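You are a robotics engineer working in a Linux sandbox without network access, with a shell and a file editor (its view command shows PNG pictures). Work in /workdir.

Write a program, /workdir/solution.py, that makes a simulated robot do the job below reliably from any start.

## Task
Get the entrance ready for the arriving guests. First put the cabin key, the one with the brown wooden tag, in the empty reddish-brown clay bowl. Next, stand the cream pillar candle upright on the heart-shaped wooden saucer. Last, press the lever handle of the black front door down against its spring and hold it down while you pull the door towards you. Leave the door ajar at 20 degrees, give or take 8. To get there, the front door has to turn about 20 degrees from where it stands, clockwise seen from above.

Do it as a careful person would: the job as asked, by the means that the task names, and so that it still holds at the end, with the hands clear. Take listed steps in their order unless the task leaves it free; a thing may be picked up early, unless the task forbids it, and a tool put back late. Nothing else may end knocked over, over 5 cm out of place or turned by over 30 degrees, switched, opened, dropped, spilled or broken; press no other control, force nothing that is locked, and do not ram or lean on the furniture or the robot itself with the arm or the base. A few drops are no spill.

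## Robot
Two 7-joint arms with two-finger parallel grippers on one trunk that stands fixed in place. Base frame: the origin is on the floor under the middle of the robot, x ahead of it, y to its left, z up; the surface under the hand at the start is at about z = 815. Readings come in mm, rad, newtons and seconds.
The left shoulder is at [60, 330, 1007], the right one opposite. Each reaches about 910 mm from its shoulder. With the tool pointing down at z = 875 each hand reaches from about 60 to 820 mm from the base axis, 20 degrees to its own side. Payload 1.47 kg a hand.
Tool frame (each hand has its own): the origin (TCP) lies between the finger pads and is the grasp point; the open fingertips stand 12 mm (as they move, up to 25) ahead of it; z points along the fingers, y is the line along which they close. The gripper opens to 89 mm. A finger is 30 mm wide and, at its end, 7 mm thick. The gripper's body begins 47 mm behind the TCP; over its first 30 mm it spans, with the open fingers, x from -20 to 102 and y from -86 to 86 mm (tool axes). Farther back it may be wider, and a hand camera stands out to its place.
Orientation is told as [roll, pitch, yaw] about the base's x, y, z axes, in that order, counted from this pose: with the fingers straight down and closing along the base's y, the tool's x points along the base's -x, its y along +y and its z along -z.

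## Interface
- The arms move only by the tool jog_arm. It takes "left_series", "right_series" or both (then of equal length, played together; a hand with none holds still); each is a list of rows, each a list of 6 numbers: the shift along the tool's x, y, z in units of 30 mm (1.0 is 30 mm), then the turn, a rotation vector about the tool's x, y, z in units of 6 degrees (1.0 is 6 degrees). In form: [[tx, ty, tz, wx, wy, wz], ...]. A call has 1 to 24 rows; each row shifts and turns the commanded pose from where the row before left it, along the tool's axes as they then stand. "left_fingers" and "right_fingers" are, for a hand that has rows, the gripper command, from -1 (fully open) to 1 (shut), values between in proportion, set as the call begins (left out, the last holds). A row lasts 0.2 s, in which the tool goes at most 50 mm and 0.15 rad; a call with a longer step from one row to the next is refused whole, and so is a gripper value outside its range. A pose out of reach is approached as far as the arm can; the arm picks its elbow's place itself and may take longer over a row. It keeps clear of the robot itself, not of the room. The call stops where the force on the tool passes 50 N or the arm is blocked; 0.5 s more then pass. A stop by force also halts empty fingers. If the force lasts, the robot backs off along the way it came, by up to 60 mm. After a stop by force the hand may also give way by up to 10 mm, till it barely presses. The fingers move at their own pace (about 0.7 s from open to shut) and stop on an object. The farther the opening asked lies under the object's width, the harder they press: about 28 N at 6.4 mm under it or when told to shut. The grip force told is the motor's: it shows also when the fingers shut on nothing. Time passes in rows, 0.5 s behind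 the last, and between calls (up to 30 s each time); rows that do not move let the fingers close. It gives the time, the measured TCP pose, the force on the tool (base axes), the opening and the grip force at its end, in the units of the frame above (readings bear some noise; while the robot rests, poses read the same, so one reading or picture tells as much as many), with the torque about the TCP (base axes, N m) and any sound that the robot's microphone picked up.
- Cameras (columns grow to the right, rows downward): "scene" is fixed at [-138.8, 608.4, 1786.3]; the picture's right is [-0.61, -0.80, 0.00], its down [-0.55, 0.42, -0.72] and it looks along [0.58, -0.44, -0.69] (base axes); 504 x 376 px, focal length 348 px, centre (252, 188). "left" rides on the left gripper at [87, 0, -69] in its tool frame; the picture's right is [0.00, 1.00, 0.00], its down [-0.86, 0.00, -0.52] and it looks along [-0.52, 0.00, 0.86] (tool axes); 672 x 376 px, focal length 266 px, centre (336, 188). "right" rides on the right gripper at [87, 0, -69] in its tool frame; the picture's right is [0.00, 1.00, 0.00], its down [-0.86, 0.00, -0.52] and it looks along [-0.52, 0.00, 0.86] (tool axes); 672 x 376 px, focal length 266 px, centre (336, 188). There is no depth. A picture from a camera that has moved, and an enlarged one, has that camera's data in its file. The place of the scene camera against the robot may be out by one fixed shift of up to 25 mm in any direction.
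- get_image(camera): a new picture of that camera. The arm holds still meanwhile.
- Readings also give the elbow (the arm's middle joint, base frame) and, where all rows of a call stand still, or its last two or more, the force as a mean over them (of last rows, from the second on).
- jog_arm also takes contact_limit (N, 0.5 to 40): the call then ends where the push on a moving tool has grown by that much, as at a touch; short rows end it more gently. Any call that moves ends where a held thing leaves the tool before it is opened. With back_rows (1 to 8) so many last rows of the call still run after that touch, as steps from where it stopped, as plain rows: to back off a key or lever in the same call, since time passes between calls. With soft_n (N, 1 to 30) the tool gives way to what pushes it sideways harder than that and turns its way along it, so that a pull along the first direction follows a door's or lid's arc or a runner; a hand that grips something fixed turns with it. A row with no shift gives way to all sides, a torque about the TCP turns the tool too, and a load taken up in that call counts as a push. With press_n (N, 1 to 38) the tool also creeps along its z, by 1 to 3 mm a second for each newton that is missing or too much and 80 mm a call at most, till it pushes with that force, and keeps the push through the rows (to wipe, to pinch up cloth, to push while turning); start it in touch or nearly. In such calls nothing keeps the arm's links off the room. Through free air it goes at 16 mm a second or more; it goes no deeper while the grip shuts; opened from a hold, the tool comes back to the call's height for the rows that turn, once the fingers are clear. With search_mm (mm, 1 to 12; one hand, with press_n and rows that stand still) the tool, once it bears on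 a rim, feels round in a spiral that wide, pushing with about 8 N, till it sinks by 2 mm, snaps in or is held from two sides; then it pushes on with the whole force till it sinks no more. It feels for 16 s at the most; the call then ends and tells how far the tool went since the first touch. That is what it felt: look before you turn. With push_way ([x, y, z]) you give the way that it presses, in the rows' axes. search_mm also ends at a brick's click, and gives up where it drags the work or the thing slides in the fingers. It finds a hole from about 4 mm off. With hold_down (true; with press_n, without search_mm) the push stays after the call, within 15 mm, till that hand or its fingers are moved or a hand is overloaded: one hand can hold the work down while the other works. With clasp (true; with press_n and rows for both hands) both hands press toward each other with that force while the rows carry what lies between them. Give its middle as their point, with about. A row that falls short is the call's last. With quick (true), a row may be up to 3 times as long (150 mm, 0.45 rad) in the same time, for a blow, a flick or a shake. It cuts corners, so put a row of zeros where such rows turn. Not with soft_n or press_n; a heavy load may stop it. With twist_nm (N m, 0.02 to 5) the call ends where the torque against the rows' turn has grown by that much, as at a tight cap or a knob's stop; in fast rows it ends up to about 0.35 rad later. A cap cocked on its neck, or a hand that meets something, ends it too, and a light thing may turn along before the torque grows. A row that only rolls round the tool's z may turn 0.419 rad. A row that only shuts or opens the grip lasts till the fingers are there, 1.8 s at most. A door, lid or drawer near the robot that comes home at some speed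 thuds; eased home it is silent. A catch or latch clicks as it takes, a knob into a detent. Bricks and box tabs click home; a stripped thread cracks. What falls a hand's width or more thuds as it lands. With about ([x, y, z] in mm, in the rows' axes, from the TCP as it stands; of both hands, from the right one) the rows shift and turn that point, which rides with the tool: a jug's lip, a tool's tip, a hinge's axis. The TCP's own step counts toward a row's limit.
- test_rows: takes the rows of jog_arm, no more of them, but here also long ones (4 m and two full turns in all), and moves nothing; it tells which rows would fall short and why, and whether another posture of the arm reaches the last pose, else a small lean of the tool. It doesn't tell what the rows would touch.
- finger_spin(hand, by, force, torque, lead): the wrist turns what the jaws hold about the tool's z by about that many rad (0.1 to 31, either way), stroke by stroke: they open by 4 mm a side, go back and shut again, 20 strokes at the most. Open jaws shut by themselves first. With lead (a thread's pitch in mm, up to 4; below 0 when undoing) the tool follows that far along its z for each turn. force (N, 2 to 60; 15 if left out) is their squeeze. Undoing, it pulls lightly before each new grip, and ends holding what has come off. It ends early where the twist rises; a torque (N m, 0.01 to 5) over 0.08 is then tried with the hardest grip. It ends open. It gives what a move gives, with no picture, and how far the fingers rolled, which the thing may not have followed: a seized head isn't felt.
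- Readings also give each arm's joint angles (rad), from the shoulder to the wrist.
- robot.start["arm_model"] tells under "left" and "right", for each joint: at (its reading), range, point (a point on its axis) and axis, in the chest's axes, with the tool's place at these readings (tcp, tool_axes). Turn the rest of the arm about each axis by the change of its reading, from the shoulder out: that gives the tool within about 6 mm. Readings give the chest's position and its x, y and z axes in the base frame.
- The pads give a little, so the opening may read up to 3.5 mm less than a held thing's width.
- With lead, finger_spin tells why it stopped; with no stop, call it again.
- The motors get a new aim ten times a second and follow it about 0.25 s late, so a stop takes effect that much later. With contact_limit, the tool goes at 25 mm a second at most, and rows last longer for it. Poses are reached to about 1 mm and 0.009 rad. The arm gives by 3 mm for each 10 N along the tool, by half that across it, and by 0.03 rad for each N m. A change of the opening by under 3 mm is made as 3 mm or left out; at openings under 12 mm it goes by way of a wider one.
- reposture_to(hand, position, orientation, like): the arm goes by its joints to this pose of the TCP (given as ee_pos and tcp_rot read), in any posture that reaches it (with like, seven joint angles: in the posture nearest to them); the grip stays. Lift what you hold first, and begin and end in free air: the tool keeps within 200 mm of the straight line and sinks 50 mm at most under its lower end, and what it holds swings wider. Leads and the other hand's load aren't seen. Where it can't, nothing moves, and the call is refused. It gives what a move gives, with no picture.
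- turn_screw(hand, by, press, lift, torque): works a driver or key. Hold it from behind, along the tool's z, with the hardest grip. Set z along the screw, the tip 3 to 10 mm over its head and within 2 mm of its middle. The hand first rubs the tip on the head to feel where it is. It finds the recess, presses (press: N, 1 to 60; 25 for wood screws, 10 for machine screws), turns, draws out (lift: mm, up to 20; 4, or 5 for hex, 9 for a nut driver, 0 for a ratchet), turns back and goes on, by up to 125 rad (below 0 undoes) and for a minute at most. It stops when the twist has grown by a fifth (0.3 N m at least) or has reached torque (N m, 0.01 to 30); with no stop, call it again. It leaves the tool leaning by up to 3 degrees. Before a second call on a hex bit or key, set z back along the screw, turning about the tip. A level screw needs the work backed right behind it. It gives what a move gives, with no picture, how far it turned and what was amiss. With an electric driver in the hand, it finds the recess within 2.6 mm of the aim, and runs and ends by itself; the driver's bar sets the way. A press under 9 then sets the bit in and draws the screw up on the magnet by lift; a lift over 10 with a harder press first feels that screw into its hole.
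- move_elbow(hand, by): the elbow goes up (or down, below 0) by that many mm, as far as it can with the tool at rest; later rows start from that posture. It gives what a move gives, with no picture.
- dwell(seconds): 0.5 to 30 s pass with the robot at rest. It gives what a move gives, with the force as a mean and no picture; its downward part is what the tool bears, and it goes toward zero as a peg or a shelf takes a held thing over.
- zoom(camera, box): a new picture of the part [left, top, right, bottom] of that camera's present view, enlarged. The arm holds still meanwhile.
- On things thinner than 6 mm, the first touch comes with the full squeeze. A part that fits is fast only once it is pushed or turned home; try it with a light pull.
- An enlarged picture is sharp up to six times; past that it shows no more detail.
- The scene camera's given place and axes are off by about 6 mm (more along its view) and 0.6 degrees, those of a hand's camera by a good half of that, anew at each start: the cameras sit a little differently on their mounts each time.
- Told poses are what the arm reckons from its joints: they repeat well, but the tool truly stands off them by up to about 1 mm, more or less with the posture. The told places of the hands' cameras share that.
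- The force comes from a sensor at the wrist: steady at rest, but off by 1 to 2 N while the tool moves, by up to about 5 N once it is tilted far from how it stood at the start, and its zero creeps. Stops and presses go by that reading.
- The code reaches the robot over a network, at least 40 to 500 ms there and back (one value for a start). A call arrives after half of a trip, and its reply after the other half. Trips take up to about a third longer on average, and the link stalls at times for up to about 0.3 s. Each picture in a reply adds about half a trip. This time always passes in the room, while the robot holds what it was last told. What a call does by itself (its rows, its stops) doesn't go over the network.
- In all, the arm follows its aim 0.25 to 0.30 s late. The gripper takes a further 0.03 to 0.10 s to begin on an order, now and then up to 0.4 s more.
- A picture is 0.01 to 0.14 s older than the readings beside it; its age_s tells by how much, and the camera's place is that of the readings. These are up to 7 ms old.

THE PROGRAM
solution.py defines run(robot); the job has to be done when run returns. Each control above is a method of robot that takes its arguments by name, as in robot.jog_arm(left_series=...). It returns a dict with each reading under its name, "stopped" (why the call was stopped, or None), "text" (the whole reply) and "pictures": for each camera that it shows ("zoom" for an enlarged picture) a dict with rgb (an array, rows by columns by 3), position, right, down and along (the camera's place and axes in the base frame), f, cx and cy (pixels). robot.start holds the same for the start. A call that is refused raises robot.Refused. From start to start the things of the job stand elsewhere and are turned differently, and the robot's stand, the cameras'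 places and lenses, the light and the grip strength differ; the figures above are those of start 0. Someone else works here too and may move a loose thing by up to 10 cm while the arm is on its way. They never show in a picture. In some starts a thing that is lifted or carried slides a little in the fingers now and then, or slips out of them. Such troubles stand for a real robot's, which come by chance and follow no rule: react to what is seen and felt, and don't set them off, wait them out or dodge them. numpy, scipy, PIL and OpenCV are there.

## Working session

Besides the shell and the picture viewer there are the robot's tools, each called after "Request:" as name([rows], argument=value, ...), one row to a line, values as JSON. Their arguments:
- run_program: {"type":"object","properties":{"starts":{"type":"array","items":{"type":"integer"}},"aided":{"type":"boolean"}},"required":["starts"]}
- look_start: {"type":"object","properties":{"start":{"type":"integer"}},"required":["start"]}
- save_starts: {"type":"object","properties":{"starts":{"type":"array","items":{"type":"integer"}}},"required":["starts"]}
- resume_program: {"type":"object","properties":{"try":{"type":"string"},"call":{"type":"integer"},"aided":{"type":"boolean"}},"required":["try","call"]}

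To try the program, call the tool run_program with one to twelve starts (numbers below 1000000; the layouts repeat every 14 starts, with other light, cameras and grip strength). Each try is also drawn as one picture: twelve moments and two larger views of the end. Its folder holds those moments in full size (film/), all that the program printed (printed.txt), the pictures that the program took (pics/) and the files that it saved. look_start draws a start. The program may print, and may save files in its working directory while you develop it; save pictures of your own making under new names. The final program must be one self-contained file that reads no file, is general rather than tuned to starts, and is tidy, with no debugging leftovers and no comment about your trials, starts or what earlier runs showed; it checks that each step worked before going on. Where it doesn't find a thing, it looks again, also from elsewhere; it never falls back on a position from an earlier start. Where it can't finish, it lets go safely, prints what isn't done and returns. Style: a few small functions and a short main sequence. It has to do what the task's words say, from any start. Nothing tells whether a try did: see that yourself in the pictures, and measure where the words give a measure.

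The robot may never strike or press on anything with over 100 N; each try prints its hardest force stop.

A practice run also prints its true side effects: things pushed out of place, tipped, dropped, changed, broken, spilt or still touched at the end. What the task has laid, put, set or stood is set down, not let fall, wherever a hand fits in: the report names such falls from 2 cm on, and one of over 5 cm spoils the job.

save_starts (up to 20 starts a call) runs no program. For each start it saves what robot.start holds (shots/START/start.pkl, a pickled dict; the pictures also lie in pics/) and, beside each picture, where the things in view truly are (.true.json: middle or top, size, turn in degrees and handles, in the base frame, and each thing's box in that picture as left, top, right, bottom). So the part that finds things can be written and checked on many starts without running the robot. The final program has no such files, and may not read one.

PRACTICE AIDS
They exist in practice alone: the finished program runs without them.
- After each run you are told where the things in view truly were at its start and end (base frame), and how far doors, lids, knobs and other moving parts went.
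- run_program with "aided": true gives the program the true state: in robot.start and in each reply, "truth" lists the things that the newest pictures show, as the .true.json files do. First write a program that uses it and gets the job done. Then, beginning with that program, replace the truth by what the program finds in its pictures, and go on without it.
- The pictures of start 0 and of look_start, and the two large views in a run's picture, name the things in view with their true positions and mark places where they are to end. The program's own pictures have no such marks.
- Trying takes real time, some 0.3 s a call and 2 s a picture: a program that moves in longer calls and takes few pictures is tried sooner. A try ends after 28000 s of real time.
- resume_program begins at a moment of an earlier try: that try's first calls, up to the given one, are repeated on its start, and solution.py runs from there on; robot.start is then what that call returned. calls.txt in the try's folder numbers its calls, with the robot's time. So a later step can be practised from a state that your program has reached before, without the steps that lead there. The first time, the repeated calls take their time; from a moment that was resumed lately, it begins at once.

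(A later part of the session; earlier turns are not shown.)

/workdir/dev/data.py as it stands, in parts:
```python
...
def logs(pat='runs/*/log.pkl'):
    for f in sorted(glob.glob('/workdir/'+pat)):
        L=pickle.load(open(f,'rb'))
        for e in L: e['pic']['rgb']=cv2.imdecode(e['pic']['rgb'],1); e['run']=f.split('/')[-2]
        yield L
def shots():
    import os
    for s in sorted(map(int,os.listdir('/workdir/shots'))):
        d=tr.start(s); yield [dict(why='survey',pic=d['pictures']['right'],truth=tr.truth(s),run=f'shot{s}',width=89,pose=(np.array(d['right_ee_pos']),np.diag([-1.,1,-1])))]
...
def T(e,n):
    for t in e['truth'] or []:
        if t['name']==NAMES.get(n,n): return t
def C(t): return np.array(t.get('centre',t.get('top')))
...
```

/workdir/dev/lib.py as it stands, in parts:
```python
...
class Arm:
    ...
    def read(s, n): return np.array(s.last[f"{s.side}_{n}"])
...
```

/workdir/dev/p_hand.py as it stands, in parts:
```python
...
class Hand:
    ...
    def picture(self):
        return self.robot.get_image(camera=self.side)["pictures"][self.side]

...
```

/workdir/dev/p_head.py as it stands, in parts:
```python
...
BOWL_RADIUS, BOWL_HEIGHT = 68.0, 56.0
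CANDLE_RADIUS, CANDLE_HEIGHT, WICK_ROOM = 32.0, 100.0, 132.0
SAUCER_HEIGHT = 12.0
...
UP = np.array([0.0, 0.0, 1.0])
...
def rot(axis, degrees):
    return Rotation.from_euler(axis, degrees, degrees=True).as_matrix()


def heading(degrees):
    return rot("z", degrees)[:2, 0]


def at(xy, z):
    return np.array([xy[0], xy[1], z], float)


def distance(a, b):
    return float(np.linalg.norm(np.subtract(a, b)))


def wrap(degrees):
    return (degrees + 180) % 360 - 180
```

View /tmp/dr.png

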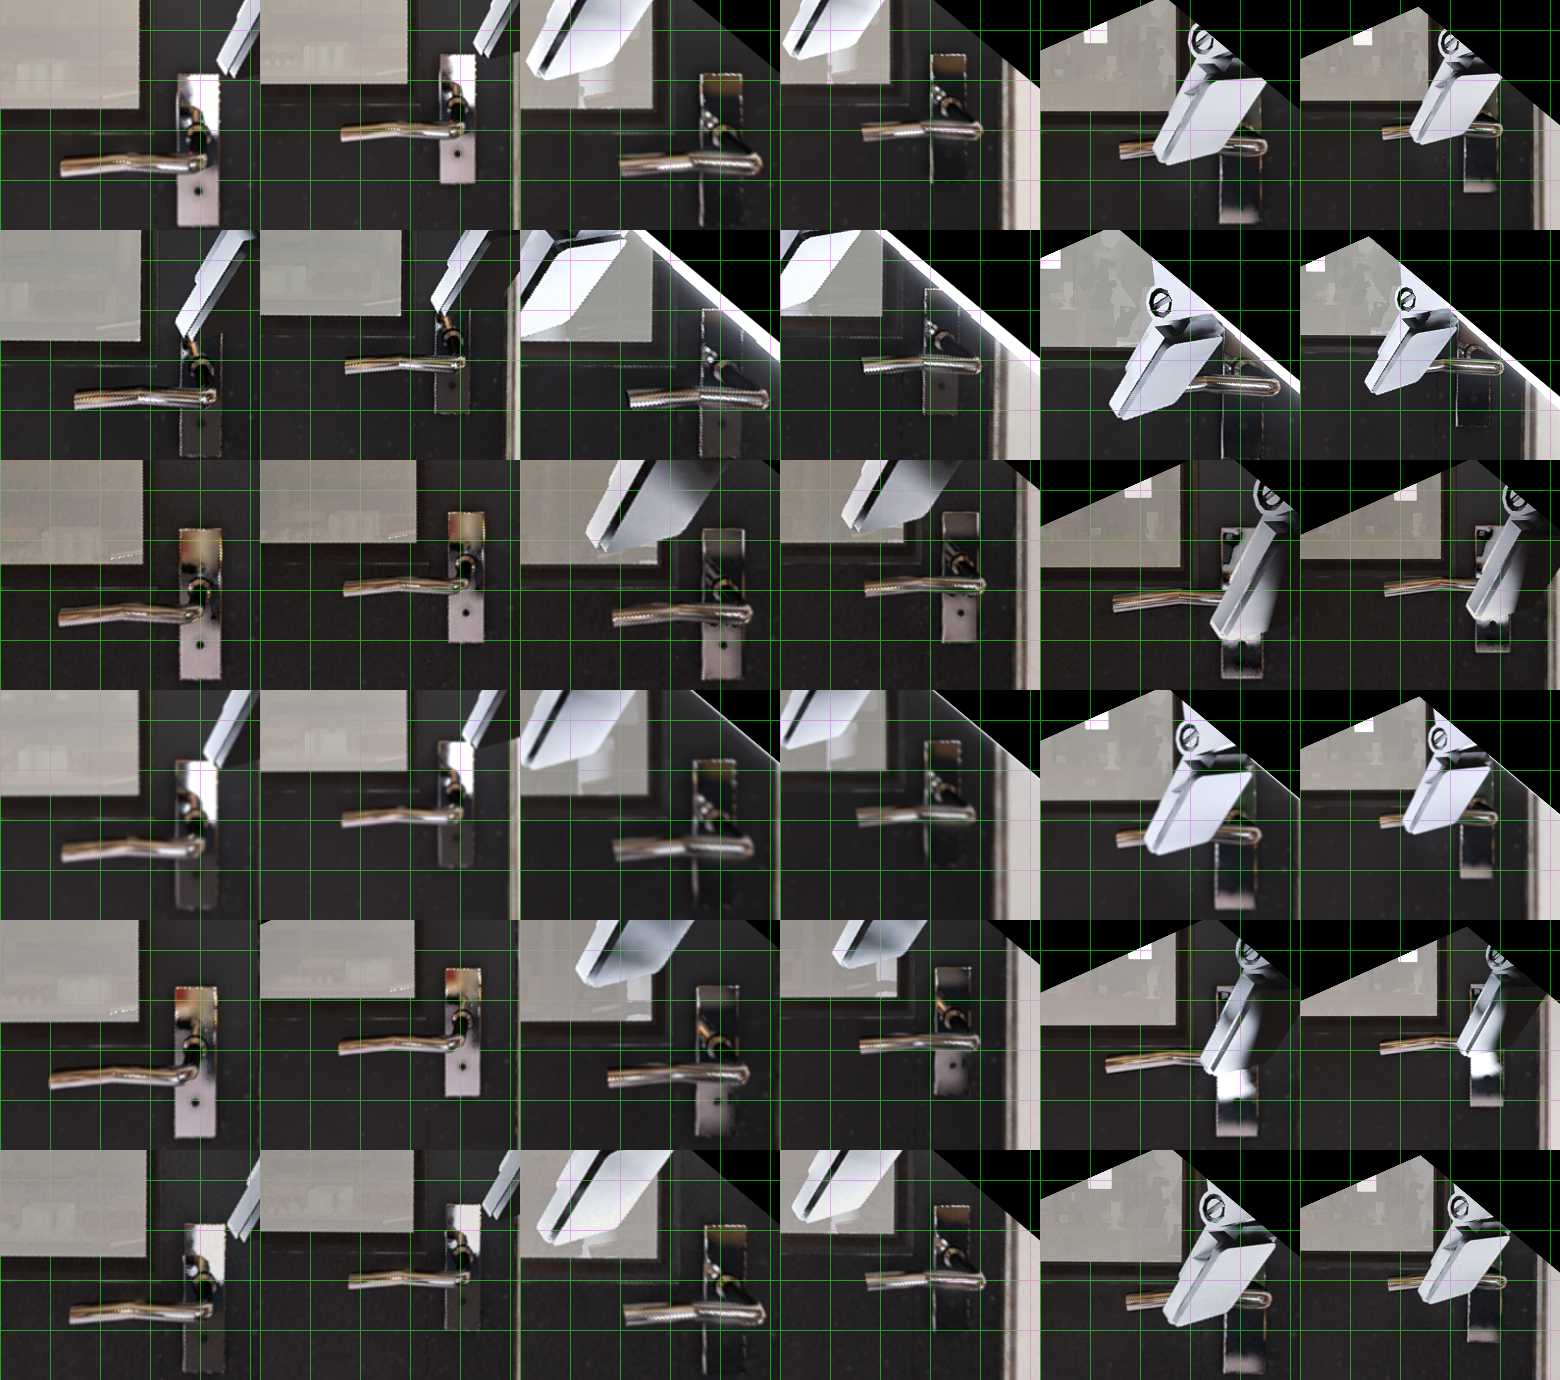

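```bash
cd /workdir; cp dev/p_see.py dev/p_see_old.py; cat > dev/p_see.py <<'E'
# ---------------------------------------------------------------- what the things look like

def outline(corners, z, normal=UP):
    """Evenly spread points on an anticlockwise line, with the outward directions there."""
    corners = np.array([at(c, z) if len(c) == 2 else c for c in corners], float)
    along = np.r_[0, np.cumsum(np.linalg.norm(np.diff(corners, axis=0), axis=1))]
    marks = np.linspace(0, along[-1], min(int(along[-1] / 4) + 2, 90))
    path = np.column_stack([np.interp(marks, along, c) for c in corners.T])
    outward = np.cross(np.diff(path, axis=0), normal)
    return np.hstack([(path[1:] + path[:-1]) / 2, outward / np.linalg.norm(outward, axis=1, keepdims=True)])


def arc(radius, first, last, x=0.0):
    return [radius * heading(a) + (x, 0) for a in np.linspace(first, last, 25)]


def mirrored(half):
    return half + [(x, -y) for x, y in half[::-1]] + half[:1]


def candle_outline():
    """The silhouette from a camera up on the +x side: far top rim, near foot and both sides."""
    sides = [outline([at(CANDLE_RADIUS * heading(a), z) for z in ends], 0, at(heading(0.0 + np.sign(a) * -18), 0))
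             for a, ends in ((72, (15, 95)), (-72, (95, 15)))]
    return np.vstack([outline(arc(CANDLE_RADIUS, 72, 288), CANDLE_HEIGHT), outline(arc(CANDLE_RADIUS, -72, 72), 0),
                      *(side[::2] for side in sides)])


# A part is an edge, the colour inside it as (log R/G, log G/B, log G), how far that may be off,
# and how deep behind the edge (mm) the colour is checked.
Part = namedtuple("Part", "edge colour spread depths")
HEART = [(47, 0.1), (37, 8), (24, 25), (11, 42), (-1, 53), (-15, 58), (-30, 56), (-41, 48), (-47, 36),
         (-48, 22), (-45, 9), (-39, 0.1)]
GLASS = (0.03, 0.06, 5.1), (0.2, 0.2, 0.7), (12, 30)
PX, PY, PZ = 15.0, 57.0, 14.0
SHAPES = {
    "key": [Part(outline(mirrored([(29, 13), (-29, 13)]), 12), (0.60, 0.62, 4.5), (0.17, 0.28, 0.9), (8,)),
            Part(outline([(91, 3.5)] + arc(10.5, 20, 340, x=56) + [(91, -3.5)], 2), (0.50, 0.90, 3.9), (0.25, 0.36, 0.9), (3,))],
    "bowl": [Part(outline(arc(BOWL_RADIUS, 0, 360), BOWL_HEIGHT), (0.68, 0.53, 4.2), (0.22, 0.35, 1.3), (12, 30))],
    "candle": [Part(candle_outline(), (0.10, 0.16, 5.2), (0.20, 0.24, 1.2), (8, 18))],
    "saucer": [Part(outline(mirrored(HEART), SAUCER_HEIGHT), (0.25, 0.35, 4.95), (0.16, 0.18, 0.7), (7, 14, 22))],
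    "door": [Part(outline([(PX, PY + 400, PZ), (PX, PY, PZ)], 0, (-1, 0, 0)), *GLASS),
             Part(outline([(PX, PY, PZ), (PX, PY, PZ + 200)], 0, (-1, 0, 0)), *GLASS)],
}


# ---------------------------------------------------------------- finding them

class View:
    """A picture in which places of the base frame can be looked up."""

    def __init__(self, picture):
        self.eye, self.focal = np.array(picture["position"]), picture["f"]
        self.axes = np.column_stack([picture["right"], picture["down"], picture["along"]])
        self.centre = np.array([picture["cx"], picture["cy"]]) - 0.5
        red, green, blue = cv2.split(np.log(cv2.GaussianBlur(np.float32(picture["rgb"]), (0, 0), 0.7) + 6))
        self.colours = np.dstack([red - green, green - blue, green])

    def pixels(self, points):
        seen = (points - self.eye) @ self.axes
        return np.float32(self.centre + self.focal * seen[..., :2] / np.maximum(seen[..., 2:], 1))

    def colour(self, points):
        """The colours at a 2-D array of places; NaN where they are out of sight."""
        return cv2.remap(self.colours, self.pixels(points), None, cv2.INTER_LINEAR, borderValue=(np.nan,) * 3)

    def hide(self, points):
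        hull = cv2.convexHull(self.pixels(points).astype(np.int32))
        self.colours[cv2.fillConvexPoly(np.zeros(self.colours.shape[:2], np.uint8), hull, 1) > 0] = np.nan


def likeness(colour, part):
    return np.exp(-np.sum(((colour - part.colour) / part.spread) ** 2, axis=-1) ** 2)


def match(views, name, poses, gap, every=1):
    """For each pose (x, y, z, yaw), from 0 to 1, how well the thing's edges and colours show there."""
    scores = []
    for view, part in itertools.product(views, SHAPES[name]):
        yaws = np.radians(poses[:, 3])
        if name == "candle":
            yaws = np.arctan2(view.eye[1] - poses[:, 1], view.eye[0] - poses[:, 0])
        turns = Rotation.from_rotvec(-yaws[:, None] * UP).as_matrix()
        points, outward = np.hsplit(part.edge[::every], 2)
        outside, inside, *deeper = (view.colour(poses[:, None, :3] + (points - depth * outward) @ turns)
                                    for depth in (-gap, gap, *part.depths))
        step = np.linalg.norm((inside - outside) * (1.0, 0.7, 0.35), axis=-1) ** 2
        good = step / (step + 0.006) * likeness(inside, part)
        for colour in deeper:
            good = good * np.nan_to_num(likeness(colour, part), nan=0.8) ** (1 / len(deeper))
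        scores.append(np.nansum(good, axis=1) / np.maximum(np.isfinite(good).sum(axis=1), 0.7 * len(points)))
    return np.prod(scores, axis=0) ** (1 / len(scores))


def grid(*ranges):
    return np.stack(np.meshgrid(*ranges, indexing="ij"), axis=-1).reshape(-1, len(ranges))


def search(views, name, centre, reach):
    """The best pose (x, y, z, yaw) within reach of the centre, and its score."""
    def best(poses, count, *detail):
        scores = np.concatenate([match(views, name, batch, *detail) for batch in np.array_split(poses, len(poses) // 4000 + 1)])
        return poses[np.argsort(-scores)[:count]]

    steps = np.array([5, 5, 6, 2 if name == "door" else 10])
    poses = centre + grid(*(np.arange(-(r // s), r // s + 1) * s for r, s in zip(reach, steps)))
    if name in ("key", "saucer") and reach[0] > 60:
        middles = views[0].colour((poses[:, :3] + 12 * UP).reshape(-1, 2 * int(reach[3] // 10) + 1, 3))
        poses = np.vstack([poses[:1], poses[likeness(middles, SHAPES[name][0]).ravel() > 0.3]])
    poses, random = best(poses, 60, 3.5, 4), np.random.default_rng(0)
    for size, gap in ((0.5, 3.0), (0.4, 2.5), (0.25, 2.0), (0.15, 1.5), (0.1, 1.5), (0.1, 1.5)):
        poses = poses[random.integers(len(poses), size=300)] + size * steps * np.sign(reach) * random.normal(size=(300, 4))
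        poses = best(poses, 15, gap)
    return poses[0], match(views, name, poses[:1], 2.2)[0]
E
cat > dev/ev.py <<'E'
import sys,time; sys.path.insert(0,'/workdir/dev')
from data import *
exec(open('/workdir/dev/p_head.py').read()+open('/workdir/dev/p_see.py').read())
from collections import defaultdict
np.set_printoptions(precision=2,suppress=True,linewidth=170)
def true_pose(e,n):
    t=T(e,n)
    if not t: return None
    c=C(t).astype(float); z=t['foot_top_z'][0] if 'foot_top_z' in t else 815
    if n=='key': c[:2]-=30*heading(t['yaw'])
    return np.r_[c[:2],z,t['yaw']-90*(n=='saucer')],t.get('tilt') or 0
def view(e):
    v=View(e['pic']); p,R=e['pose']; w=e['width']/2
    for s in(-1,1): v.hide(p+np.array([(x,s*y,z) for x in(-18,18) for y,z in((w-3,25),(w+10,25),(w-3,-47),(w+35,-47))])@R.T)
    return v
def cyl(p,r,h): return np.array([at(c+p[:2],z) for c in arc(r,0,360) for z in h])
if __name__=='__main__':
    S=defaultdict(list); import itertools
    src=shots() if sys.argv[1]=='shots' else logs(*sys.argv[2:])
    for L in src:
        for i,e in enumerate(L):
            w=e['why']; names={'survey':['key','bowl','candle','saucer'],'key hover':['key'],'key low':['key'],'key over':['bowl'],'key down':['bowl'],'key left':['bowl'],'candle hover':['candle'],'candle low':['candle'],'candle over':['saucer'],'candle down':['saucer'],'candle left':['candle','saucer']}.get(w,[])
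            if not names: continue
            v=view(e)
            for n in names:
                tp=true_pose(e,n)
                if tp is None or tp[1]>5: continue
                tp=tp[0]; t0=time.time(); tag=w
                if w=='survey': c,r=np.array([470,-220,815.,0]),[200,360,0,0]
                else: c,r=np.r_[e['pose'][0][:2],815,0],[130,130,0,0]
                if n in('key','saucer'): r[3]=180
                if n=='candle' and w in('survey','candle left'): c[2]+=6; r[2]=6
                if n=='saucer':
                    k=true_pose(e,'candle')
                    if k: v.hide(cyl(k[0],35,(k[0][2],k[0][2]+103)))
                    if k and distance(k[0][:2],tp[:2])<40: tag+=' covered'; c=tp+[5,-6,0,3]; r=[40,40,0,20]
                    elif w!='survey': continue
                p,s=search([v],n,c,r)
                d=p-tp; d[3]=wrap(d[3]) if n in('key','saucer') else 0
                S[tag,n].append(np.r_[d,s,time.time()-t0])
                if np.hypot(*d[:2])>9 or abs(d[3])>8 or abs(d[2])>6: print('  bad',e['run'],i,tag,n,d,round(s,2))
    for k,v in S.items():
        v=np.array(v); ok=np.hypot(*v[:,:2].T)<9; g=v[ok]
        if len(g): print(str(k).ljust(33),f'{ok.sum()}/{len(v)}','mean',g[:,:4].mean(0),'sd',g[:,:4].std(0),'score',np.percentile(g[:,4],[0,10,50]),'t',v[:,5].mean().round(2))
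E
python3 - <<'E'
import sys; sys.path.insert(0,'/workdir/dev')
from ev import *
e=candle_outline(); print(len(e)); print(e[[0,15,32,40,50,52,-1]]); print(SHAPES['door'][0].edge[0],SHAPES['door'][1].edge[0])
E
(python3 dev/ev.py shots > /tmp/a.txt 2>&1 &) ; python3 dev/ev.py logs 2>&1 | tail -60; sleep 5; cat /tmp/a.txt
```

```text
74
[[  8.    30.89 100.     0.23   0.97  -0.  ]
 [-31.85  -0.   100.    -1.    -0.     0.  ]
 [ 15.12 -28.1    0.     0.48  -0.88   0.  ]
 [ 31.68  -3.81   0.     0.99  -0.12   0.  ]
 [ 15.12  28.1    0.     0.48   0.88  -0.  ]
 [  9.89  30.43  16.9    0.31   0.95  -0.  ]
 [  9.89 -30.43  16.9    0.31  -0.95   0.  ]]
[ 15.   454.75  14.    -0.    -0.    -1.  ] [15.   57.   15.96  0.   -1.    0.  ]
  bad 006_start10 16 candle left candle [-4.94  1.3  -6.92  0.  ] 0.47
  bad 006_start11 3 survey candle [  1.41  -6.18 -10.04   0.  ] 0.89
  bad 006_start11 3 survey saucer [-3.93 -9.92  0.   -0.01] 0.78
  bad 006_start11 5 candle low candle [ 3.48 12.64  0.    0.  ] 0.29
  bad 006_start11 10 survey saucer [-4.35 -9.69  0.    0.08] 0.8
  bad 006_start11 14 key over bowl [20.38 -1.17  0.    0.  ] 0.22
  bad 006_start11 15 key down bowl [-11.27  -2.32   0.     0.  ] 0.22
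  bad 006_start11 17 survey saucer [-3.84 -9.87  0.    0.03] 0.77
  bad 006_start11 20 survey saucer [-4.24 -9.97  0.    0.33] 0.78
  bad 006_start11 23 survey saucer [-4.38 -9.68  0.   -0.03] 0.79
  bad 006_start11 26 survey saucer [ -4.18 -10.14   0.    -0.43] 0.78
  bad 006_start12 5 key low key [-15.3  -25.97   1.   177.56] 0.05
  bad 006_start2 5 candle low candle [ -2.39 -11.23   0.     0.  ] 0.34
  bad 006_start2 14 key over bowl [8.86 2.77 0.   0.  ] 0.26
  bad 006_start2 15 key down bowl [8.34 4.39 0.   0.  ] 0.39
  bad 006_start2 24 survey covered saucer [-39.39  12.05   0.     6.28] 0.35
  bad 006_start3 5 key low key [   0.37  -16.8     0.   -173.79] 0.09
  bad 006_start4 3 survey candle [ 5.67  5.34 -7.02  0.  ] 0.8
  bad 006_start4 10 survey candle [ 5.74  5.68 -7.37  0.  ] 0.8
  bad 006_start4 15 candle down covered saucer [-40.87  36.36   0.   -30.93] 0.31
  bad 006_start4 16 candle left covered saucer [-38.21  35.21   0.   -33.1 ] 0.29
  bad 006_start4 17 survey candle [ 3.72  6.7  -6.53  0.  ] 0.64
  bad 006_start6 3 survey candle [-1.76  1.08  8.83  0.  ] 0.95
  bad 006_start6 5 candle low candle [-9.53  8.62  0.    0.  ] 0.35
  bad 006_start6 8 survey candle [-2.18  1.46  9.36  0.  ] 0.95
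  bad 006_start6 10 candle low candle [-10.     9.28   0.     0.  ] 0.32
  bad 006_start6 15 survey candle [-1.1  -0.16  6.85  0.  ] 0.93
  bad 006_start6 22 survey candle [-1.45  0.36  7.39  0.  ] 0.93
  bad 006_start6 24 candle low candle [-8.09 -9.13  0.    0.  ] 0.41
  bad 006_start7 3 survey saucer [ -33.54 -169.64    0.   -178.4 ] 0.3
  bad 006_start7 10 survey saucer [-33.78 -86.62   0.   178.66] 0.3
  bad 006_start7 17 survey covered saucer [-19.77  -6.38   0.    39.63] 0.2
  bad 006_start8 24 survey covered saucer [-4.57 13.16  0.   18.57] 0.38
  bad 006_start9 6 candle low candle [-4.4  -8.36  0.    0.  ] 0.38
('survey', 'key')                 22/22 mean [-0.23 -0.94  0.    0.31] sd [2.05 3.75 0.   0.83] score [0.28 0.5  0.77] t 0.37
('survey', 'bowl')                49/49 mean [ 0.18 -0.86  0.    0.  ] sd [2.4  4.34 0.   0.  ] score [0.39 0.43 0.53] t 0.2
('survey', 'candle')              44/44 mean [ 0.71  0.25 -0.51  0.  ] sd [2.6  3.23 4.39 0.  ] score [0.49 0.65 0.84] t 0.38
('survey', 'saucer')              30/38 mean [-0.46  0.98  0.    0.19] sd [1.88 3.36 0.   0.43] score [0.64 0.68 0.78] t 1.71
('candle hover', 'candle')        21/21 mean [-1.18  0.24  0.    0.  ] sd [2.54 3.08 0.   0.  ] score [0.42 0.5  0.62] t 0.09
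('candle low', 'candle')          14/20 mean [ 0.19 -0.34  0.    0.  ] sd [3.58 3.87 0.   0.  ] score [0.27 0.28 0.39] t 0.09
('candle left', 'candle')         17/17 mean [-0.99 -0.25 -0.38  0.  ] sd [2.53 2.31 3.61 0.  ] score [0.47 0.54 0.66] t 0.14
('key hover', 'key')              14/14 mean [-0.41  0.59  0.    0.48] sd [2.6  2.19 0.   0.57] score [0.52 0.73 0.83] t 0.11
('key low', 'key')                12/14 mean [-1.72  0.03  0.   -0.05] sd [3.59 3.06 0.   1.44] score [0.34 0.53 0.65] t 0.09
('key over', 'bowl')              10/12 mean [2.46 1.18 0.   0.  ] sd [2.67 1.57 0.   0.  ] score [0.25 0.26 0.31] t 0.11
('key down', 'bowl')              10/12 mean [2.4  1.88 0.   0.  ] sd [3.06 1.41 0.   0.  ] score [0.38 0.39 0.42] t 0.12
('key left', 'bowl')              12/12 mean [-0.05 -1.14  0.    0.  ] sd [3.02 2.78 0.   0.  ] score [0.29 0.4  0.45] t 0.1
('candle over covered', 'saucer') 11/11 mean [-0.76  1.47  0.    0.02] sd [1.93 2.15 0.   0.66] score [0.22 0.37 0.53] t 0.1
('candle down covered', 'saucer') 10/11 mean [-0.96  1.74  0.   -0.54] sd [2.09 2.02 0.   1.62] score [0.26 0.33 0.48] t 0.11
('candle left covered', 'saucer') 10/11 mean [-1.08  1.7   0.   -0.52] sd [2.   2.12 0.   1.38] score [0.27 0.33 0.52] t 0.11
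('survey covered', 'saucer')      8/11 mean [-0.57 -0.13  0.    0.25] sd [1.32 3.46 0.   0.84] score [0.29 0.3  0.48] t 0.11
  bad shot0 0 survey bowl [2.27 8.77 0.   0.  ] 0.57
  bad shot0 0 survey candle [  4.51   2.08 -12.14   0.  ] 0.84
  bad shot4 0 survey bowl [5.51 8.69 0.   0.  ] 0.6
  bad shot4 0 survey candle [ 5.98  2.31 -6.76  0.  ] 0.79
  bad shot6 0 survey candle [-1.14  0.6   8.86  0.  ] 0.93
  bad shot7 0 survey saucer [ 242.81 -514.63    0.    -53.65] 0.28
  bad shot11 0 survey candle [  0.94  -6.21 -10.04   0.  ] 0.83
  bad shot13 0 survey candle [ 6.56  2.89 -6.52  0.  ] 0.79
  bad shot14 0 survey saucer [ 222.19 -486.21    0.     48.59] 0.33
  bad shot21 0 survey saucer [ 175.07 -508.4     0.     86.09] 0.4
  bad shot27 0 survey candle [ 2.97 -0.86 -6.73  0.  ] 0.86
  bad shot31 0 survey candle [ 3.98 -6.5  -9.21  0.  ] 0.73
  bad shot32 0 survey candle [ 0.97 -0.85 -6.29  0.  ] 0.89
  bad shot34 0 survey bowl [6.96 7.02 0.   0.  ] 0.56
  bad shot35 0 survey candle [-6.55  2.06  6.09  0.  ] 0.72
  bad shot35 0 survey saucer [ 197.4  -503.19    0.    169.83] 0.4
  bad shot36 0 survey bowl [5.25 8.   0.   0.  ] 0.55
  bad shot36 0 survey candle [ 5.85 -1.33 -8.79  0.  ] 0.68
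('survey', 'key')                 40/40 mean [ 0.5  -0.11  0.    0.46] sd [3.03 2.98 0.   0.81] score [0.39 0.62 0.76] t 0.34
('survey', 'bowl')                36/40 mean [-0.03 -1.15  0.    0.  ] sd [2.61 3.65 0.   0.  ] score [0.5  0.53 0.59] t 0.21
('survey', 'candle')              40/40 mean [ 1.18 -1.55 -1.92  0.  ] sd [3.5  3.14 4.56 0.  ] score [0.36 0.67 0.76] t 0.38
('survey', 'saucer')              36/40 mean [-0.55 -0.14  0.    0.12] sd [2.63 2.98 0.   0.42] score [0.47 0.63 0.78] t 1.74
```

```bash
cd /workdir; cat > /tmp/dbg.py <<'E'
import sys; sys.path.insert(0,'/workdir/dev')
from ev import *
import itertools
ims=[]
def show(e,n,tp=None):
    v=view(e); tp=true_pose(e,n)[0]
    p,s=search([v],n,tp,[6,6,0,10 if n in('key','saucer') else 0])
    im=cv2.resize(e['pic']['rgb'],None,fx=3,fy=3,interpolation=cv2.INTER_CUBIC)
    yaw=p[3] if n!='candle' else np.degrees(np.arctan2(*(v.eye-p[:3])[1::-1]))
    allp=[]
    for part in SHAPES[n]:
        P,N=np.hsplit(part.edge,2); R=rot('z',yaw).T
        ins,out=(v.colour((p[:3]+(P-g*N)@R)[None])[0] for g in(2.2,-2.2))
        st=np.linalg.norm((ins-out)*(1,.7,.35),axis=-1)**2; st=st/(st+.006); lk=likeness(ins,part)
        print(e['run'],e['why'],n,round(s,2),'edge',np.nanmean(st).round(2),'like',np.nanmean(lk).round(2),'col',np.nanpercentile(ins,[10,50,90],axis=0).T.ravel(),'deep',[np.nanmean(likeness(v.colour((p[:3]+(P-g*N)@R)[None])[0],part)).round(2) for g in part.depths],'vis',np.isfinite(st).mean().round(2))
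        for u,a,b in zip(v.pixels(p[:3]+P@R),st,lk):
            allp.append(u)
            if np.isfinite(a): cv2.circle(im,tuple((3*u+1).astype(int).tolist()),2,(int(255*(1-a)),int(255*a*b),int(255*(1-b))),-1)
    allp=np.array(allp); c=(allp.min(0)+allp.max(0))/2*3; h=np.ptp(allp,axis=0).max()*3*.6
    ims.append(cv2.resize(cv2.getRectSubPix(im,(int(2*h),)*2,tuple(c.tolist())),(400,400),interpolation=cv2.INTER_AREA))
sh=list(shots()); lg={L[0]['run'][9:]:L for L in logs()}
for s,n in((7,'saucer'),(21,'saucer'),(14,'saucer'),(0,'bowl')): show(sh[s][0],n)
for r,i,n in(('11',14,'bowl'),('2',14,'bowl'),('11',5,'candle'),('6',10,'candle'),('4',16,'saucer'),('2',24,'saucer'),('11',3,'saucer'),('11',10,'key')): show(lg[r][i],n)
cv2.imwrite('/tmp/d.png',np.vstack([np.hstack(ims[i:i+4]) for i in range(0,12,4)])[...,::-1])
E
python3 /tmp/dbg.py
```

```text
shot7 survey saucer 0.26 edge 0.9 like 0.43 col [0.09 0.13 0.21 0.17 0.23 0.32 4.97 5.15 5.3 ] deep [np.float64(0.38), np.float64(0.35), np.float64(0.32)] vis 1.0
shot21 survey saucer 0.37 edge 0.88 like 0.56 col [0.12 0.16 0.24 0.2  0.25 0.32 4.86 5.1  5.24] deep [np.float64(0.54), np.float64(0.55), np.float64(0.56)] vis 1.0
shot14 survey saucer 0.35 edge 0.88 like 0.53 col [0.1  0.16 0.24 0.21 0.27 0.34 5.03 5.29 5.4 ] deep [np.float64(0.52), np.float64(0.5), np.float64(0.5)] vis 1.0
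shot0 survey bowl 0.56 edge 0.92 like 0.75 col [0.5  0.67 0.83 0.34 0.5  0.66 3.75 4.19 4.4 ] deep [np.float64(0.91), np.float64(0.87)] vis 1.0
006_start11 key over bowl 0.2 edge 0.51 like 0.44 col [0.12 0.4  0.64 0.01 0.42 0.48 3.98 4.4  4.77] deep [np.float64(0.83), np.float64(0.44)] vis 0.75
006_start2 key over bowl 0.26 edge 0.74 like 0.59 col [0.51 0.64 1.   0.4  0.53 0.71 3.15 4.11 4.36] deep [np.float64(0.67), np.float64(0.55)] vis 0.74
006_start11 candle low candle 0.29 edge 0.53 like 0.37 col [0.09 0.36 0.43 0.14 0.43 0.52 4.02 4.59 5.16] deep [np.float64(0.47), np.float64(0.57)] vis 0.81
006_start6 candle low candle 0.31 edge 0.39 like 0.68 col [0.1  0.16 0.42 0.12 0.17 0.46 4.25 4.85 5.19] deep [np.float64(0.67), np.float64(0.59)] vis 0.84
006_start4 candle left saucer 0.16 edge 0.35 like 0.44 col [0.08 0.3  0.37 0.13 0.3  0.45 4.41 4.82 5.22] deep [np.float64(0.51), np.float64(0.5), np.float64(0.49)] vis 1.0
006_start2 survey saucer 0.1 edge 0.51 like 0.48 col [0.05 0.2  0.28 0.05 0.29 0.33 4.3  4.94 5.46] deep [np.float64(0.36), np.float64(0.26), np.float64(0.22)] vis 1.0
006_start11 survey saucer 0.78 edge 0.84 like 0.95 col [0.19 0.25 0.29 0.28 0.34 0.37 4.65 4.84 5.04] deep [np.float64(0.94), np.float64(0.95), np.float64(0.97)] vis 1.0
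006_start11 survey key 0.73 edge 0.84 like 0.95 col [0.54 0.56 0.59 0.55 0.62 0.67 4.13 4.25 4.44] deep [np.float64(0.98)] vis 1.0
006_start11 survey key 0.73 edge 0.92 like 0.74 col [0.34 0.5  0.57 0.44 0.87 1.08 3.66 4.01 4.26] deep [np.float64(0.81)] vis 1.0
```

View /tmp/d.png

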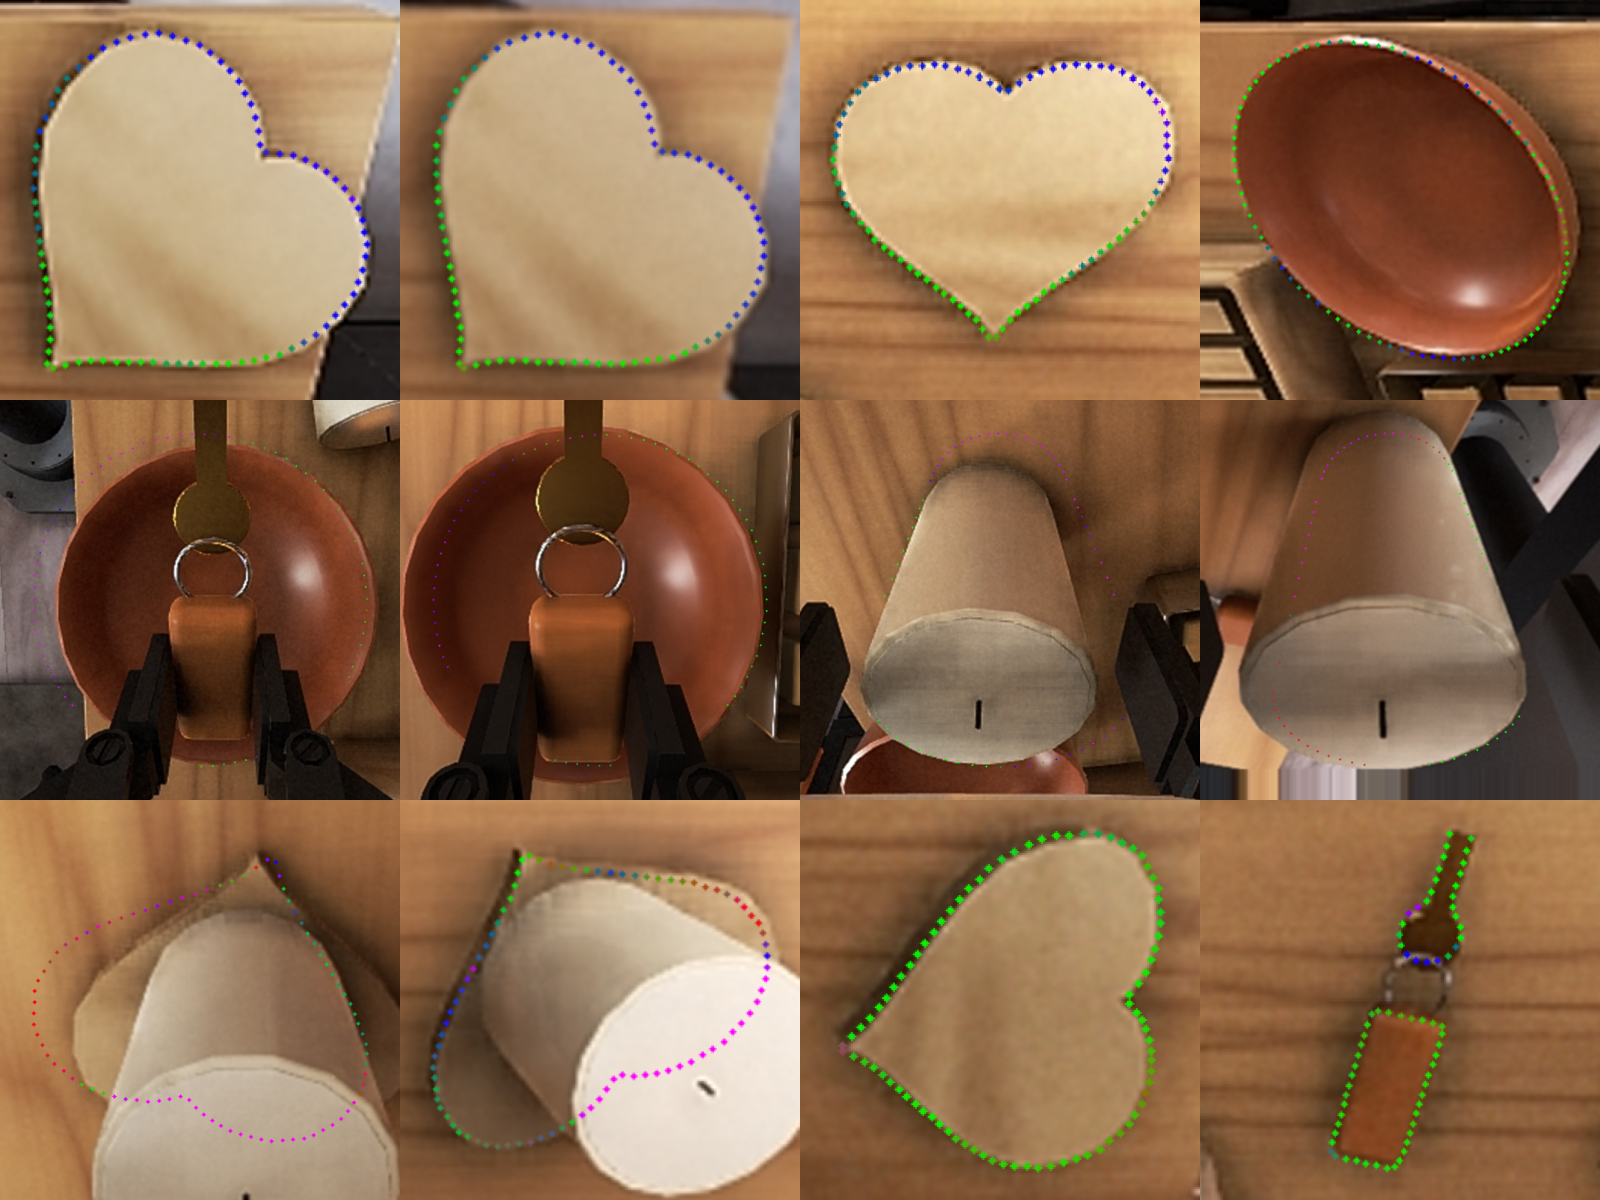

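```bash
cd /workdir; python3 - <<'E'
import re
s=open('dev/p_see.py').read()
a=s.index('# A part is an edge'); b=s.index('# ---------------------------------------------------------------- finding them')
s=s[:a]+'''# A look is a colour as (log R/G, log G/B, log G), how far that may be off, and the depths (mm) at which
# it is checked behind an edge; the first depth also gives the step in colour across the edge.
Look = namedtuple("Look", "colour spread depths")
STAINED_WOOD = Look((0.60, 0.62, 4.5), (0.17, 0.28, 0.9), (2.2, 8))
BRASS = Look((0.50, 0.90, 3.9), (0.25, 0.36, 0.9), (2.2, 3))
CLAY = Look((0.72, 0.53, 4.0), (0.32, 0.35, 1.5), (3.5, 12, 30))
WAX = Look((0.11, 0.16, 5.2), (0.22, 0.26, 1.3), (4.5, 10, 18))
PALE_WOOD = Look((0.21, 0.31, 4.95), (0.19, 0.21, 0.8), (2.5, 7, 14, 22))
GLASS = Look((0.03, 0.06, 5.1), (0.2, 0.2, 0.7), (4, 12, 30))
HEART = [(47, 0.1), (37, 8), (24, 25), (11, 42), (-1, 53), (-15, 58), (-30, 56), (-41, 48), (-47, 36),
         (-48, 22), (-45, 9), (-39, 0.1)]
PANE = np.array([15.0, 57.0, 14.0])
PARTS = {
    "key": [(outline(mirrored([(29, 13), (-29, 13)]), 12), STAINED_WOOD),
            (outline([(91, 3.5)] + arc(10.5, 20, 340, x=56) + [(91, -3.5)], 2), BRASS)],
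    "bowl": [(outline(arc(BOWL_RADIUS, 0, 360), BOWL_HEIGHT), CLAY)],
    "candle": [(candle_outline(), WAX)],
    "saucer": [(outline(mirrored(HEART), SAUCER_HEIGHT), PALE_WOOD)],
    "door": [(outline([PANE + (0, 400, 0), PANE], 0, (-1, 0, 0)), GLASS),
             (outline([PANE, PANE + (0, 0, 200)], 0, (-1, 0, 0)), GLASS)],
}


'''+s[b:]
a=s.index('def likeness')
s=s[:a]+'''def likeness(colour, look):
    return np.exp(-np.sum(((colour - look.colour) / look.spread) ** 2, axis=-1) ** 2)


def match(views, name, poses, slack=1.0, every=1):
    """For each pose (x, y, z, yaw), from 0 to 1, how well the thing's edges and colours show there."""
    scores = []
    for view, (edge, look) in itertools.product(views, PARTS[name]):
        yaws = np.radians(poses[:, 3])
        if name == "candle":
            yaws = np.arctan2(view.eye[1] - poses[:, 1], view.eye[0] - poses[:, 0])
        turns = Rotation.from_rotvec(-yaws[:, None] * UP).as_matrix()
        points, outward = np.hsplit(edge[::every], 2)
        gap = slack * look.depths[0]
        outside, inside, *deeper = (view.colour(poses[:, None, :3] + (points - depth * outward) @ turns)
                                    for depth in (-gap, gap, *look.depths[1:]))
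        step = np.sum(((inside - outside) * (1.0, 0.7, 0.35)) ** 2, axis=-1)
        body = np.nan_to_num(likeness(np.array(deeper), look), nan=0.8).prod(axis=0) ** (1 / len(deeper))
        good = step / (step + 0.006) * likeness(inside, look) * body
        scores.append(np.nansum(good, axis=1) / np.maximum(np.isfinite(good).sum(axis=1), 0.7 * len(points)))
    return np.prod(scores, axis=0) ** (1 / len(scores))


def grid(*ranges):
    return np.stack(np.meshgrid(*ranges, indexing="ij"), axis=-1).reshape(-1, len(ranges))


def search(views, name, centre, reach):
    """The best pose (x, y, z, yaw) within reach of the centre, and its score."""
    steps = np.array([5, 5, 6, 2 if name == "door" else 10])
    *places, yaws = (middle + np.arange(-(r // s), r // s + 1) * s for middle, r, s in zip(centre, reach, steps))
    places = grid(*places)
    if name in ("key", "saucer") and len(places) > 500:
        alike = np.nan_to_num(likeness(views[0].colour(places[None] + 12 * UP)[0], PARTS[name][0][1]), nan=0.2)
        places = places[np.argsort(-alike)[:1200]]
    poses = np.vstack([np.c_[places, np.full(len(places), yaw)] for yaw in yaws])
    scores = np.concatenate([match(views, name, batch, 1.5, every=4) for batch in np.split(poses, len(yaws))])
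    poses, random = poses[np.argsort(-scores)[:60]], np.random.default_rng(0)
    for size in (0.5, 0.4, 0.25, 0.15, 0.1, 0.1):
        poses = random.choice(poses, 300) + size * steps * random.normal(size=(300, 4))
        poses = np.clip(poses, np.subtract(centre, reach), np.add(centre, reach))
        poses = poses[np.argsort(-match(views, name, poses) - match(views, name, poses, 0.5))[:15]]
    return poses[0], match(views, name, poses[:1])[0]
'''
open('dev/p_see.py','w').write(s)
s=open('dev/ev.py').read()
s=s.replace("if n=='candle' and w in('survey','candle left'): c[2]+=6; r[2]=6","if n=='candle': c[2]=tp[2]").replace("cyl(k[0],35,","cyl(k[0],40,").replace("r=[40,40,0,20]","r=[100,100,0,180]")
open('dev/ev.py','w').write(s)
E
cat > /tmp/cal.py <<'E'
import sys; sys.path.insert(0,'/workdir/dev')
from ev import *
LL=list(logs())
for r in (64,65,66,67,68,69):
    PARTS['bowl']=[(outline(arc(r,0,360),56),CLAY)]; out=defaultdict(list)
    for L in LL:
        for e in L:
            if e['why'] in('key over','key left','key down'):
                tp=true_pose(e,'bowl')[0]; v=view(e); p,s=search([v],'bowl',tp,[15,15,0,0]); out[e['why']].append([match([v],'bowl',p[None],.4)[0],s,distance(p[:2],tp[:2])])
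    print(r,{k:np.mean(v,0) for k,v in out.items()})
D=[]
for L in LL:
    h=T(L[0],'front door')['pivot']; tp=np.array([h[0]+4,h[1]-720,1020,0.]); vs=[view(e) for e in L[:3]]
    t0=time.time(); p,s=search(vs,'door',tp,[30,30,18,6]); q,s2=search(vs[:2],'door',np.array([730,380,1020,0]),[100,120,12,6]); print(L[0]['run'],p-tp,round(s,2),q-tp,round(s2,2),round(time.time()-t0,1)); D.append(np.r_[p-tp,q-tp])
print(np.mean(D,0),np.std(D,0))
E
(python3 dev/ev.py shots > /tmp/a.txt 2>&1 &) ; python3 /tmp/cal.py; cat /tmp/a.txt
```

```text
64 {'key over': array([0.36, 0.5 , 7.9 ]), 'key down': array([0.45, 0.56, 6.93]), 'key left': array([0.46, 0.65, 6.34])}
65 {'key over': array([0.36, 0.5 , 7.5 ]), 'key down': array([0.43, 0.57, 6.53]), 'key left': array([0.49, 0.67, 4.77])}
66 {'key over': array([0.36, 0.5 , 7.25]), 'key down': array([0.45, 0.58, 5.17]), 'key left': array([0.51, 0.68, 4.46])}
67 {'key over': array([0.38, 0.49, 4.93]), 'key down': array([0.47, 0.58, 4.86]), 'key left': array([0.52, 0.69, 3.24])}
68 {'key over': array([0.4 , 0.49, 3.89]), 'key down': array([0.5 , 0.57, 4.75]), 'key left': array([0.51, 0.68, 3.33])}
69 {'key over': array([0.41, 0.48, 3.69]), 'key down': array([0.47, 0.57, 4.84]), 'key left': array([0.56, 0.62, 3.63])}
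006_start1 [-19.09  30.     2.38  -3.52] 0.07 [-2.4   5.14  0.5  -0.88] 0.78 4.8
006_start10 [-30.   -14.58 -18.    -1.58] 0.0 [ 2.18  2.28 -4.21 -1.41] 0.88 4.7
006_start11 [-26.17 -24.02   8.43  -4.38] 0.0 [ 31.2  -59.59  -9.21  -2.39] 0.13 4.7
006_start12 [24.84 23.96 -2.2   1.48] 0.06 [6.28 6.93 2.57 0.48] 0.75 4.8
006_start2 [ 2.17  6.27  5.04 -0.89] 0.24 [  1.5  -69.77   5.85  -1.08] 0.08 4.9
006_start3 [-0.86 25.89  0.13 -2.41] 0.1 [-1.22 -0.57  1.68 -1.27] 0.82 4.7
006_start4 [ 3.32 30.    0.17  0.14] 0.06 [ 2.95  1.78 -2.93 -1.17] 0.81 4.7
006_start5 [ 0.05 28.49 -0.95 -2.4 ] 0.07 [ 1.01  1.55  0.55 -0.1 ] 0.79 4.5
006_start6 [17.16 24.78 -5.3   2.04] 0.13 [-4.93  6.12 -3.32 -0.88] 0.77 4.7
006_start7 [ 7.56 30.   -3.99 -1.1 ] 0.09 [ 4.38  3.58 -2.23 -0.47] 0.75 4.4
006_start8 [-30.   -21.47 -18.    -1.03] 0.0 [ 0.92  6.08 -2.83 -0.15] 0.9 4.6
006_start9 [-26.49   6.29  -6.7   -5.82] 0.0 [-1.34  2.55  8.86 -0.19] 0.87 4.5
[-6.46 12.13 -3.25 -1.62  3.38 -7.83 -0.39 -0.79] [18.34 20.27  7.74  2.19  8.88 25.6   4.62  0.73]
  bad shot4 0 survey bowl [6.85 6.8  0.   0.  ] 0.68
  bad shot26 0 survey candle [-9.1  -3.32  0.    0.  ] 0.74
  bad shot34 0 survey bowl [8.78 6.56 0.   0.  ] 0.66
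  bad shot36 0 survey bowl [5.32 8.66 0.   0.  ] 0.62
('survey', 'key')                 40/40 mean [0.4  0.01 0.   0.44] sd [2.91 2.94 0.   0.8 ] score [0.43 0.62 0.76] t 0.43
('survey', 'bowl')                37/40 mean [ 0.54 -1.02  0.    0.  ] sd [2.82 3.83 0.   0.  ] score [0.59 0.63 0.67] t 0.33
('survey', 'candle')              39/40 mean [-0.06 -1.51  0.    0.  ] sd [2.67 3.22 0.   0.  ] score [0.46 0.77 0.85] t 0.26
('survey', 'saucer')              40/40 mean [-0.63 -0.13  0.    0.12] sd [2.69 2.91 0.   0.42] score [0.53 0.66 0.82] t 0.8
```

```bash
cd /workdir; python3 - <<'E'
s=open('dev/p_see.py').read()
s=s.replace("PANE = np.array([15.0, 57.0, 14.0])","PANE = np.array([15.0, 60.0, 14.0])")
s=s.replace("""(outline([PANE, PANE + (0, 0, 200)], 0, (-1, 0, 0)), GLASS)],""","""(outline([PANE, PANE + (0, 0, 110)], 0, (-1, 0, 0)), GLASS),
             (outline([(-58, 20, 8), (-58, 120, 8), (-58, 120, -8), (-58, 20, -8)], 0, (-1, 0, 0)), CHROME)],""")
s=s.replace("HEART = [","CHROME = Look((0.15, 0.12, 4.9), (0.5, 0.5, 1.1), (4.5, 8))\nHEART = [")
open('dev/p_see.py','w').write(s)
E
cat > /tmp/cal.py <<'E'
import sys; sys.path.insert(0,'/workdir/dev')
from ev import *
LL=list(logs()); D=[]; full=PARTS['door']
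for L in LL:
    h=T(L[0],'front door')['pivot']; tp=np.array([h[0]+4,h[1]-720,1020,0.]); vs=[view(e) for e in L[:3]]
    t0=time.time(); p,s=search(vs[:1],'door',np.array([730,380,1020,0]),[100,120,0,6]); q,s2=search(vs[:2],'door',tp,[25,25,12,4]); parts=[]
    for k in full:
        PARTS['door']=[k]; parts.append([match([v],'door',q[None])[0] for v in vs[:2]])
    PARTS['door']=full
    print(L[0]['run'][9:],p-tp,round(s,2),q-tp,round(s2,2),np.ravel(parts),round(time.time()-t0,1)); D.append(np.r_[p-tp,q-tp])
print(np.mean(D,0),np.std(D,0))
# false matches: thing painted out of the picture
F=defaultdict(list)
for L in LL+list(shots())[:20]:
    for e in L:
        names={'survey':['key','bowl','candle','saucer'],'key hover':['key'],'key low':['key'],'key over':['bowl'],'candle hover':['candle'],'candle over':['saucer']}.get(e['why'],[])
        if e['why']=='survey' and e is not [x for x in L if x['why']=='survey'][0]: continue
        for n in names:
            tp=true_pose(e,n)
            if tp is None: continue
            tp=tp[0]; v=view(e); r,hh,c={'key':(64,15,tp[:2]+30*heading(tp[3])),'bowl':(76,56,tp[:2]),'candle':(40,103,tp[:2]),'saucer':(70,12,tp[:2])}[n]
            v.hide(cyl(c,r,(815,815+hh)))
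            if e['why']=='candle over' and T(e,'candle'): k=true_pose(e,'candle')[0]; v.hide(cyl(k,40,(k[2],k[2]+103)))
            c,r=(np.array([470,-220,815.,0]),[200,360,0,0]) if e['why']=='survey' else (np.r_[e['pose'][0][:2],815,0],[130,130,0,0])
            if n in('key','saucer'): r[3]=180
            F[e['why'],n].append(search([v],n,c,r)[1])
for k,v in F.items(): print(k,np.sort(v)[::-1][:6],np.median(v).round(2))
E
(python3 dev/ev.py logs > /tmp/a.txt 2>&1 &) ; python3 /tmp/cal.py; sleep 20; cat /tmp/a.txt | grep -v "start11.*saucer"
```

```text
1 [-0.99  2.39  0.   -0.12] 0.92 [-2.29  2.02  0.87  0.08] 0.9 [0.91 0.96 0.98 0.78 0.88 0.88] 1.4
10 [-7.85 -0.25  0.   -1.04] 0.92 [-2.41  0.42 -2.23 -0.9 ] 0.9 [0.98 0.94 0.98 0.87 0.8  0.85] 1.2
11 [ 8.97  3.2   0.   -2.3 ] 0.88 [ -4.95 -24.09  -2.96  -4.  ] 0.0 [0.2  0.63 0.   0.   0.32 0.34] 1.2
12 [8.   3.84 0.   0.34] 0.94 [7.27 3.45 0.97 0.29] 0.88 [0.93 0.96 0.98 0.68 0.89 0.88] 1.1
2 [ 9.53  9.12  0.   -2.77] 0.81 [-2.29  4.36  6.66 -1.48] 0.31 [0.74 0.97 0.96 0.   0.77 0.81] 1.2
3 [ 0.63 -4.06  0.   -1.69] 0.93 [ 0.04 -4.31  0.52 -1.27] 0.93 [0.96 0.95 0.97 0.91 0.85 0.91] 1.3
4 [-2.   -2.16  0.   -0.7 ] 0.93 [ 1.36 -1.43 -2.08 -0.78] 0.92 [0.93 0.95 0.97 0.91 0.9  0.86] 1.4
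5 [-0.02 -1.36  0.   -0.29] 0.92 [-0.48 -1.72  0.69  0.15] 0.91 [0.91 0.95 0.98 0.87 0.88 0.88] 1.4
6 [-11.84   1.86   0.    -0.24] 0.92 [-5.62  3.06 -3.17 -0.42] 0.9 [0.91 0.94 0.98 0.78 0.89 0.9 ] 1.4
7 [-0.4  -0.22  0.   -0.14] 0.92 [ 3.13  0.49 -1.62 -0.22] 0.88 [0.91 0.93 0.96 0.72 0.89 0.87] 1.4
8 [-5.81  2.19  0.    0.26] 0.94 [-1.13  3.23 -2.61 -0.15] 0.92 [0.98 0.95 0.98 0.94 0.85 0.81] 1.4
9 [15.8   0.17  0.   -1.81] 0.91 [-1.91 -0.46  8.19 -0.44] 0.9 [0.98 0.89 0.98 0.91 0.82 0.82] 1.3
[ 1.17  1.23  0.   -0.87 -0.77 -1.25  0.27 -0.76] [7.69 3.26 0.   0.99 3.35 7.31 3.54 1.11]
('survey', 'key') [0.27 0.26 0.23 0.23 0.23 0.22] 0.19
('survey', 'bowl') [0.21 0.19 0.14 0.14 0.13 0.12] 0.08
('survey', 'candle') [0.7  0.53 0.43 0.42 0.42 0.42] 0.38
('survey', 'saucer') [0.62 0.57 0.56 0.56 0.55 0.55] 0.46
('candle hover', 'candle') [0.29 0.28 0.28 0.27 0.26 0.26] 0.23
('candle over', 'saucer') [0.48 0.44 0.43 0.42 0.4  0.34] 0.28
('key hover', 'key') [0.21 0.16 0.15 0.15 0.14 0.14] 0.11
('key low', 'key') [0.2  0.15 0.13 0.1  0.07 0.06] 0.05
('key over', 'bowl') [0.11 0.1  0.09 0.09 0.07 0.06] 0.06
```

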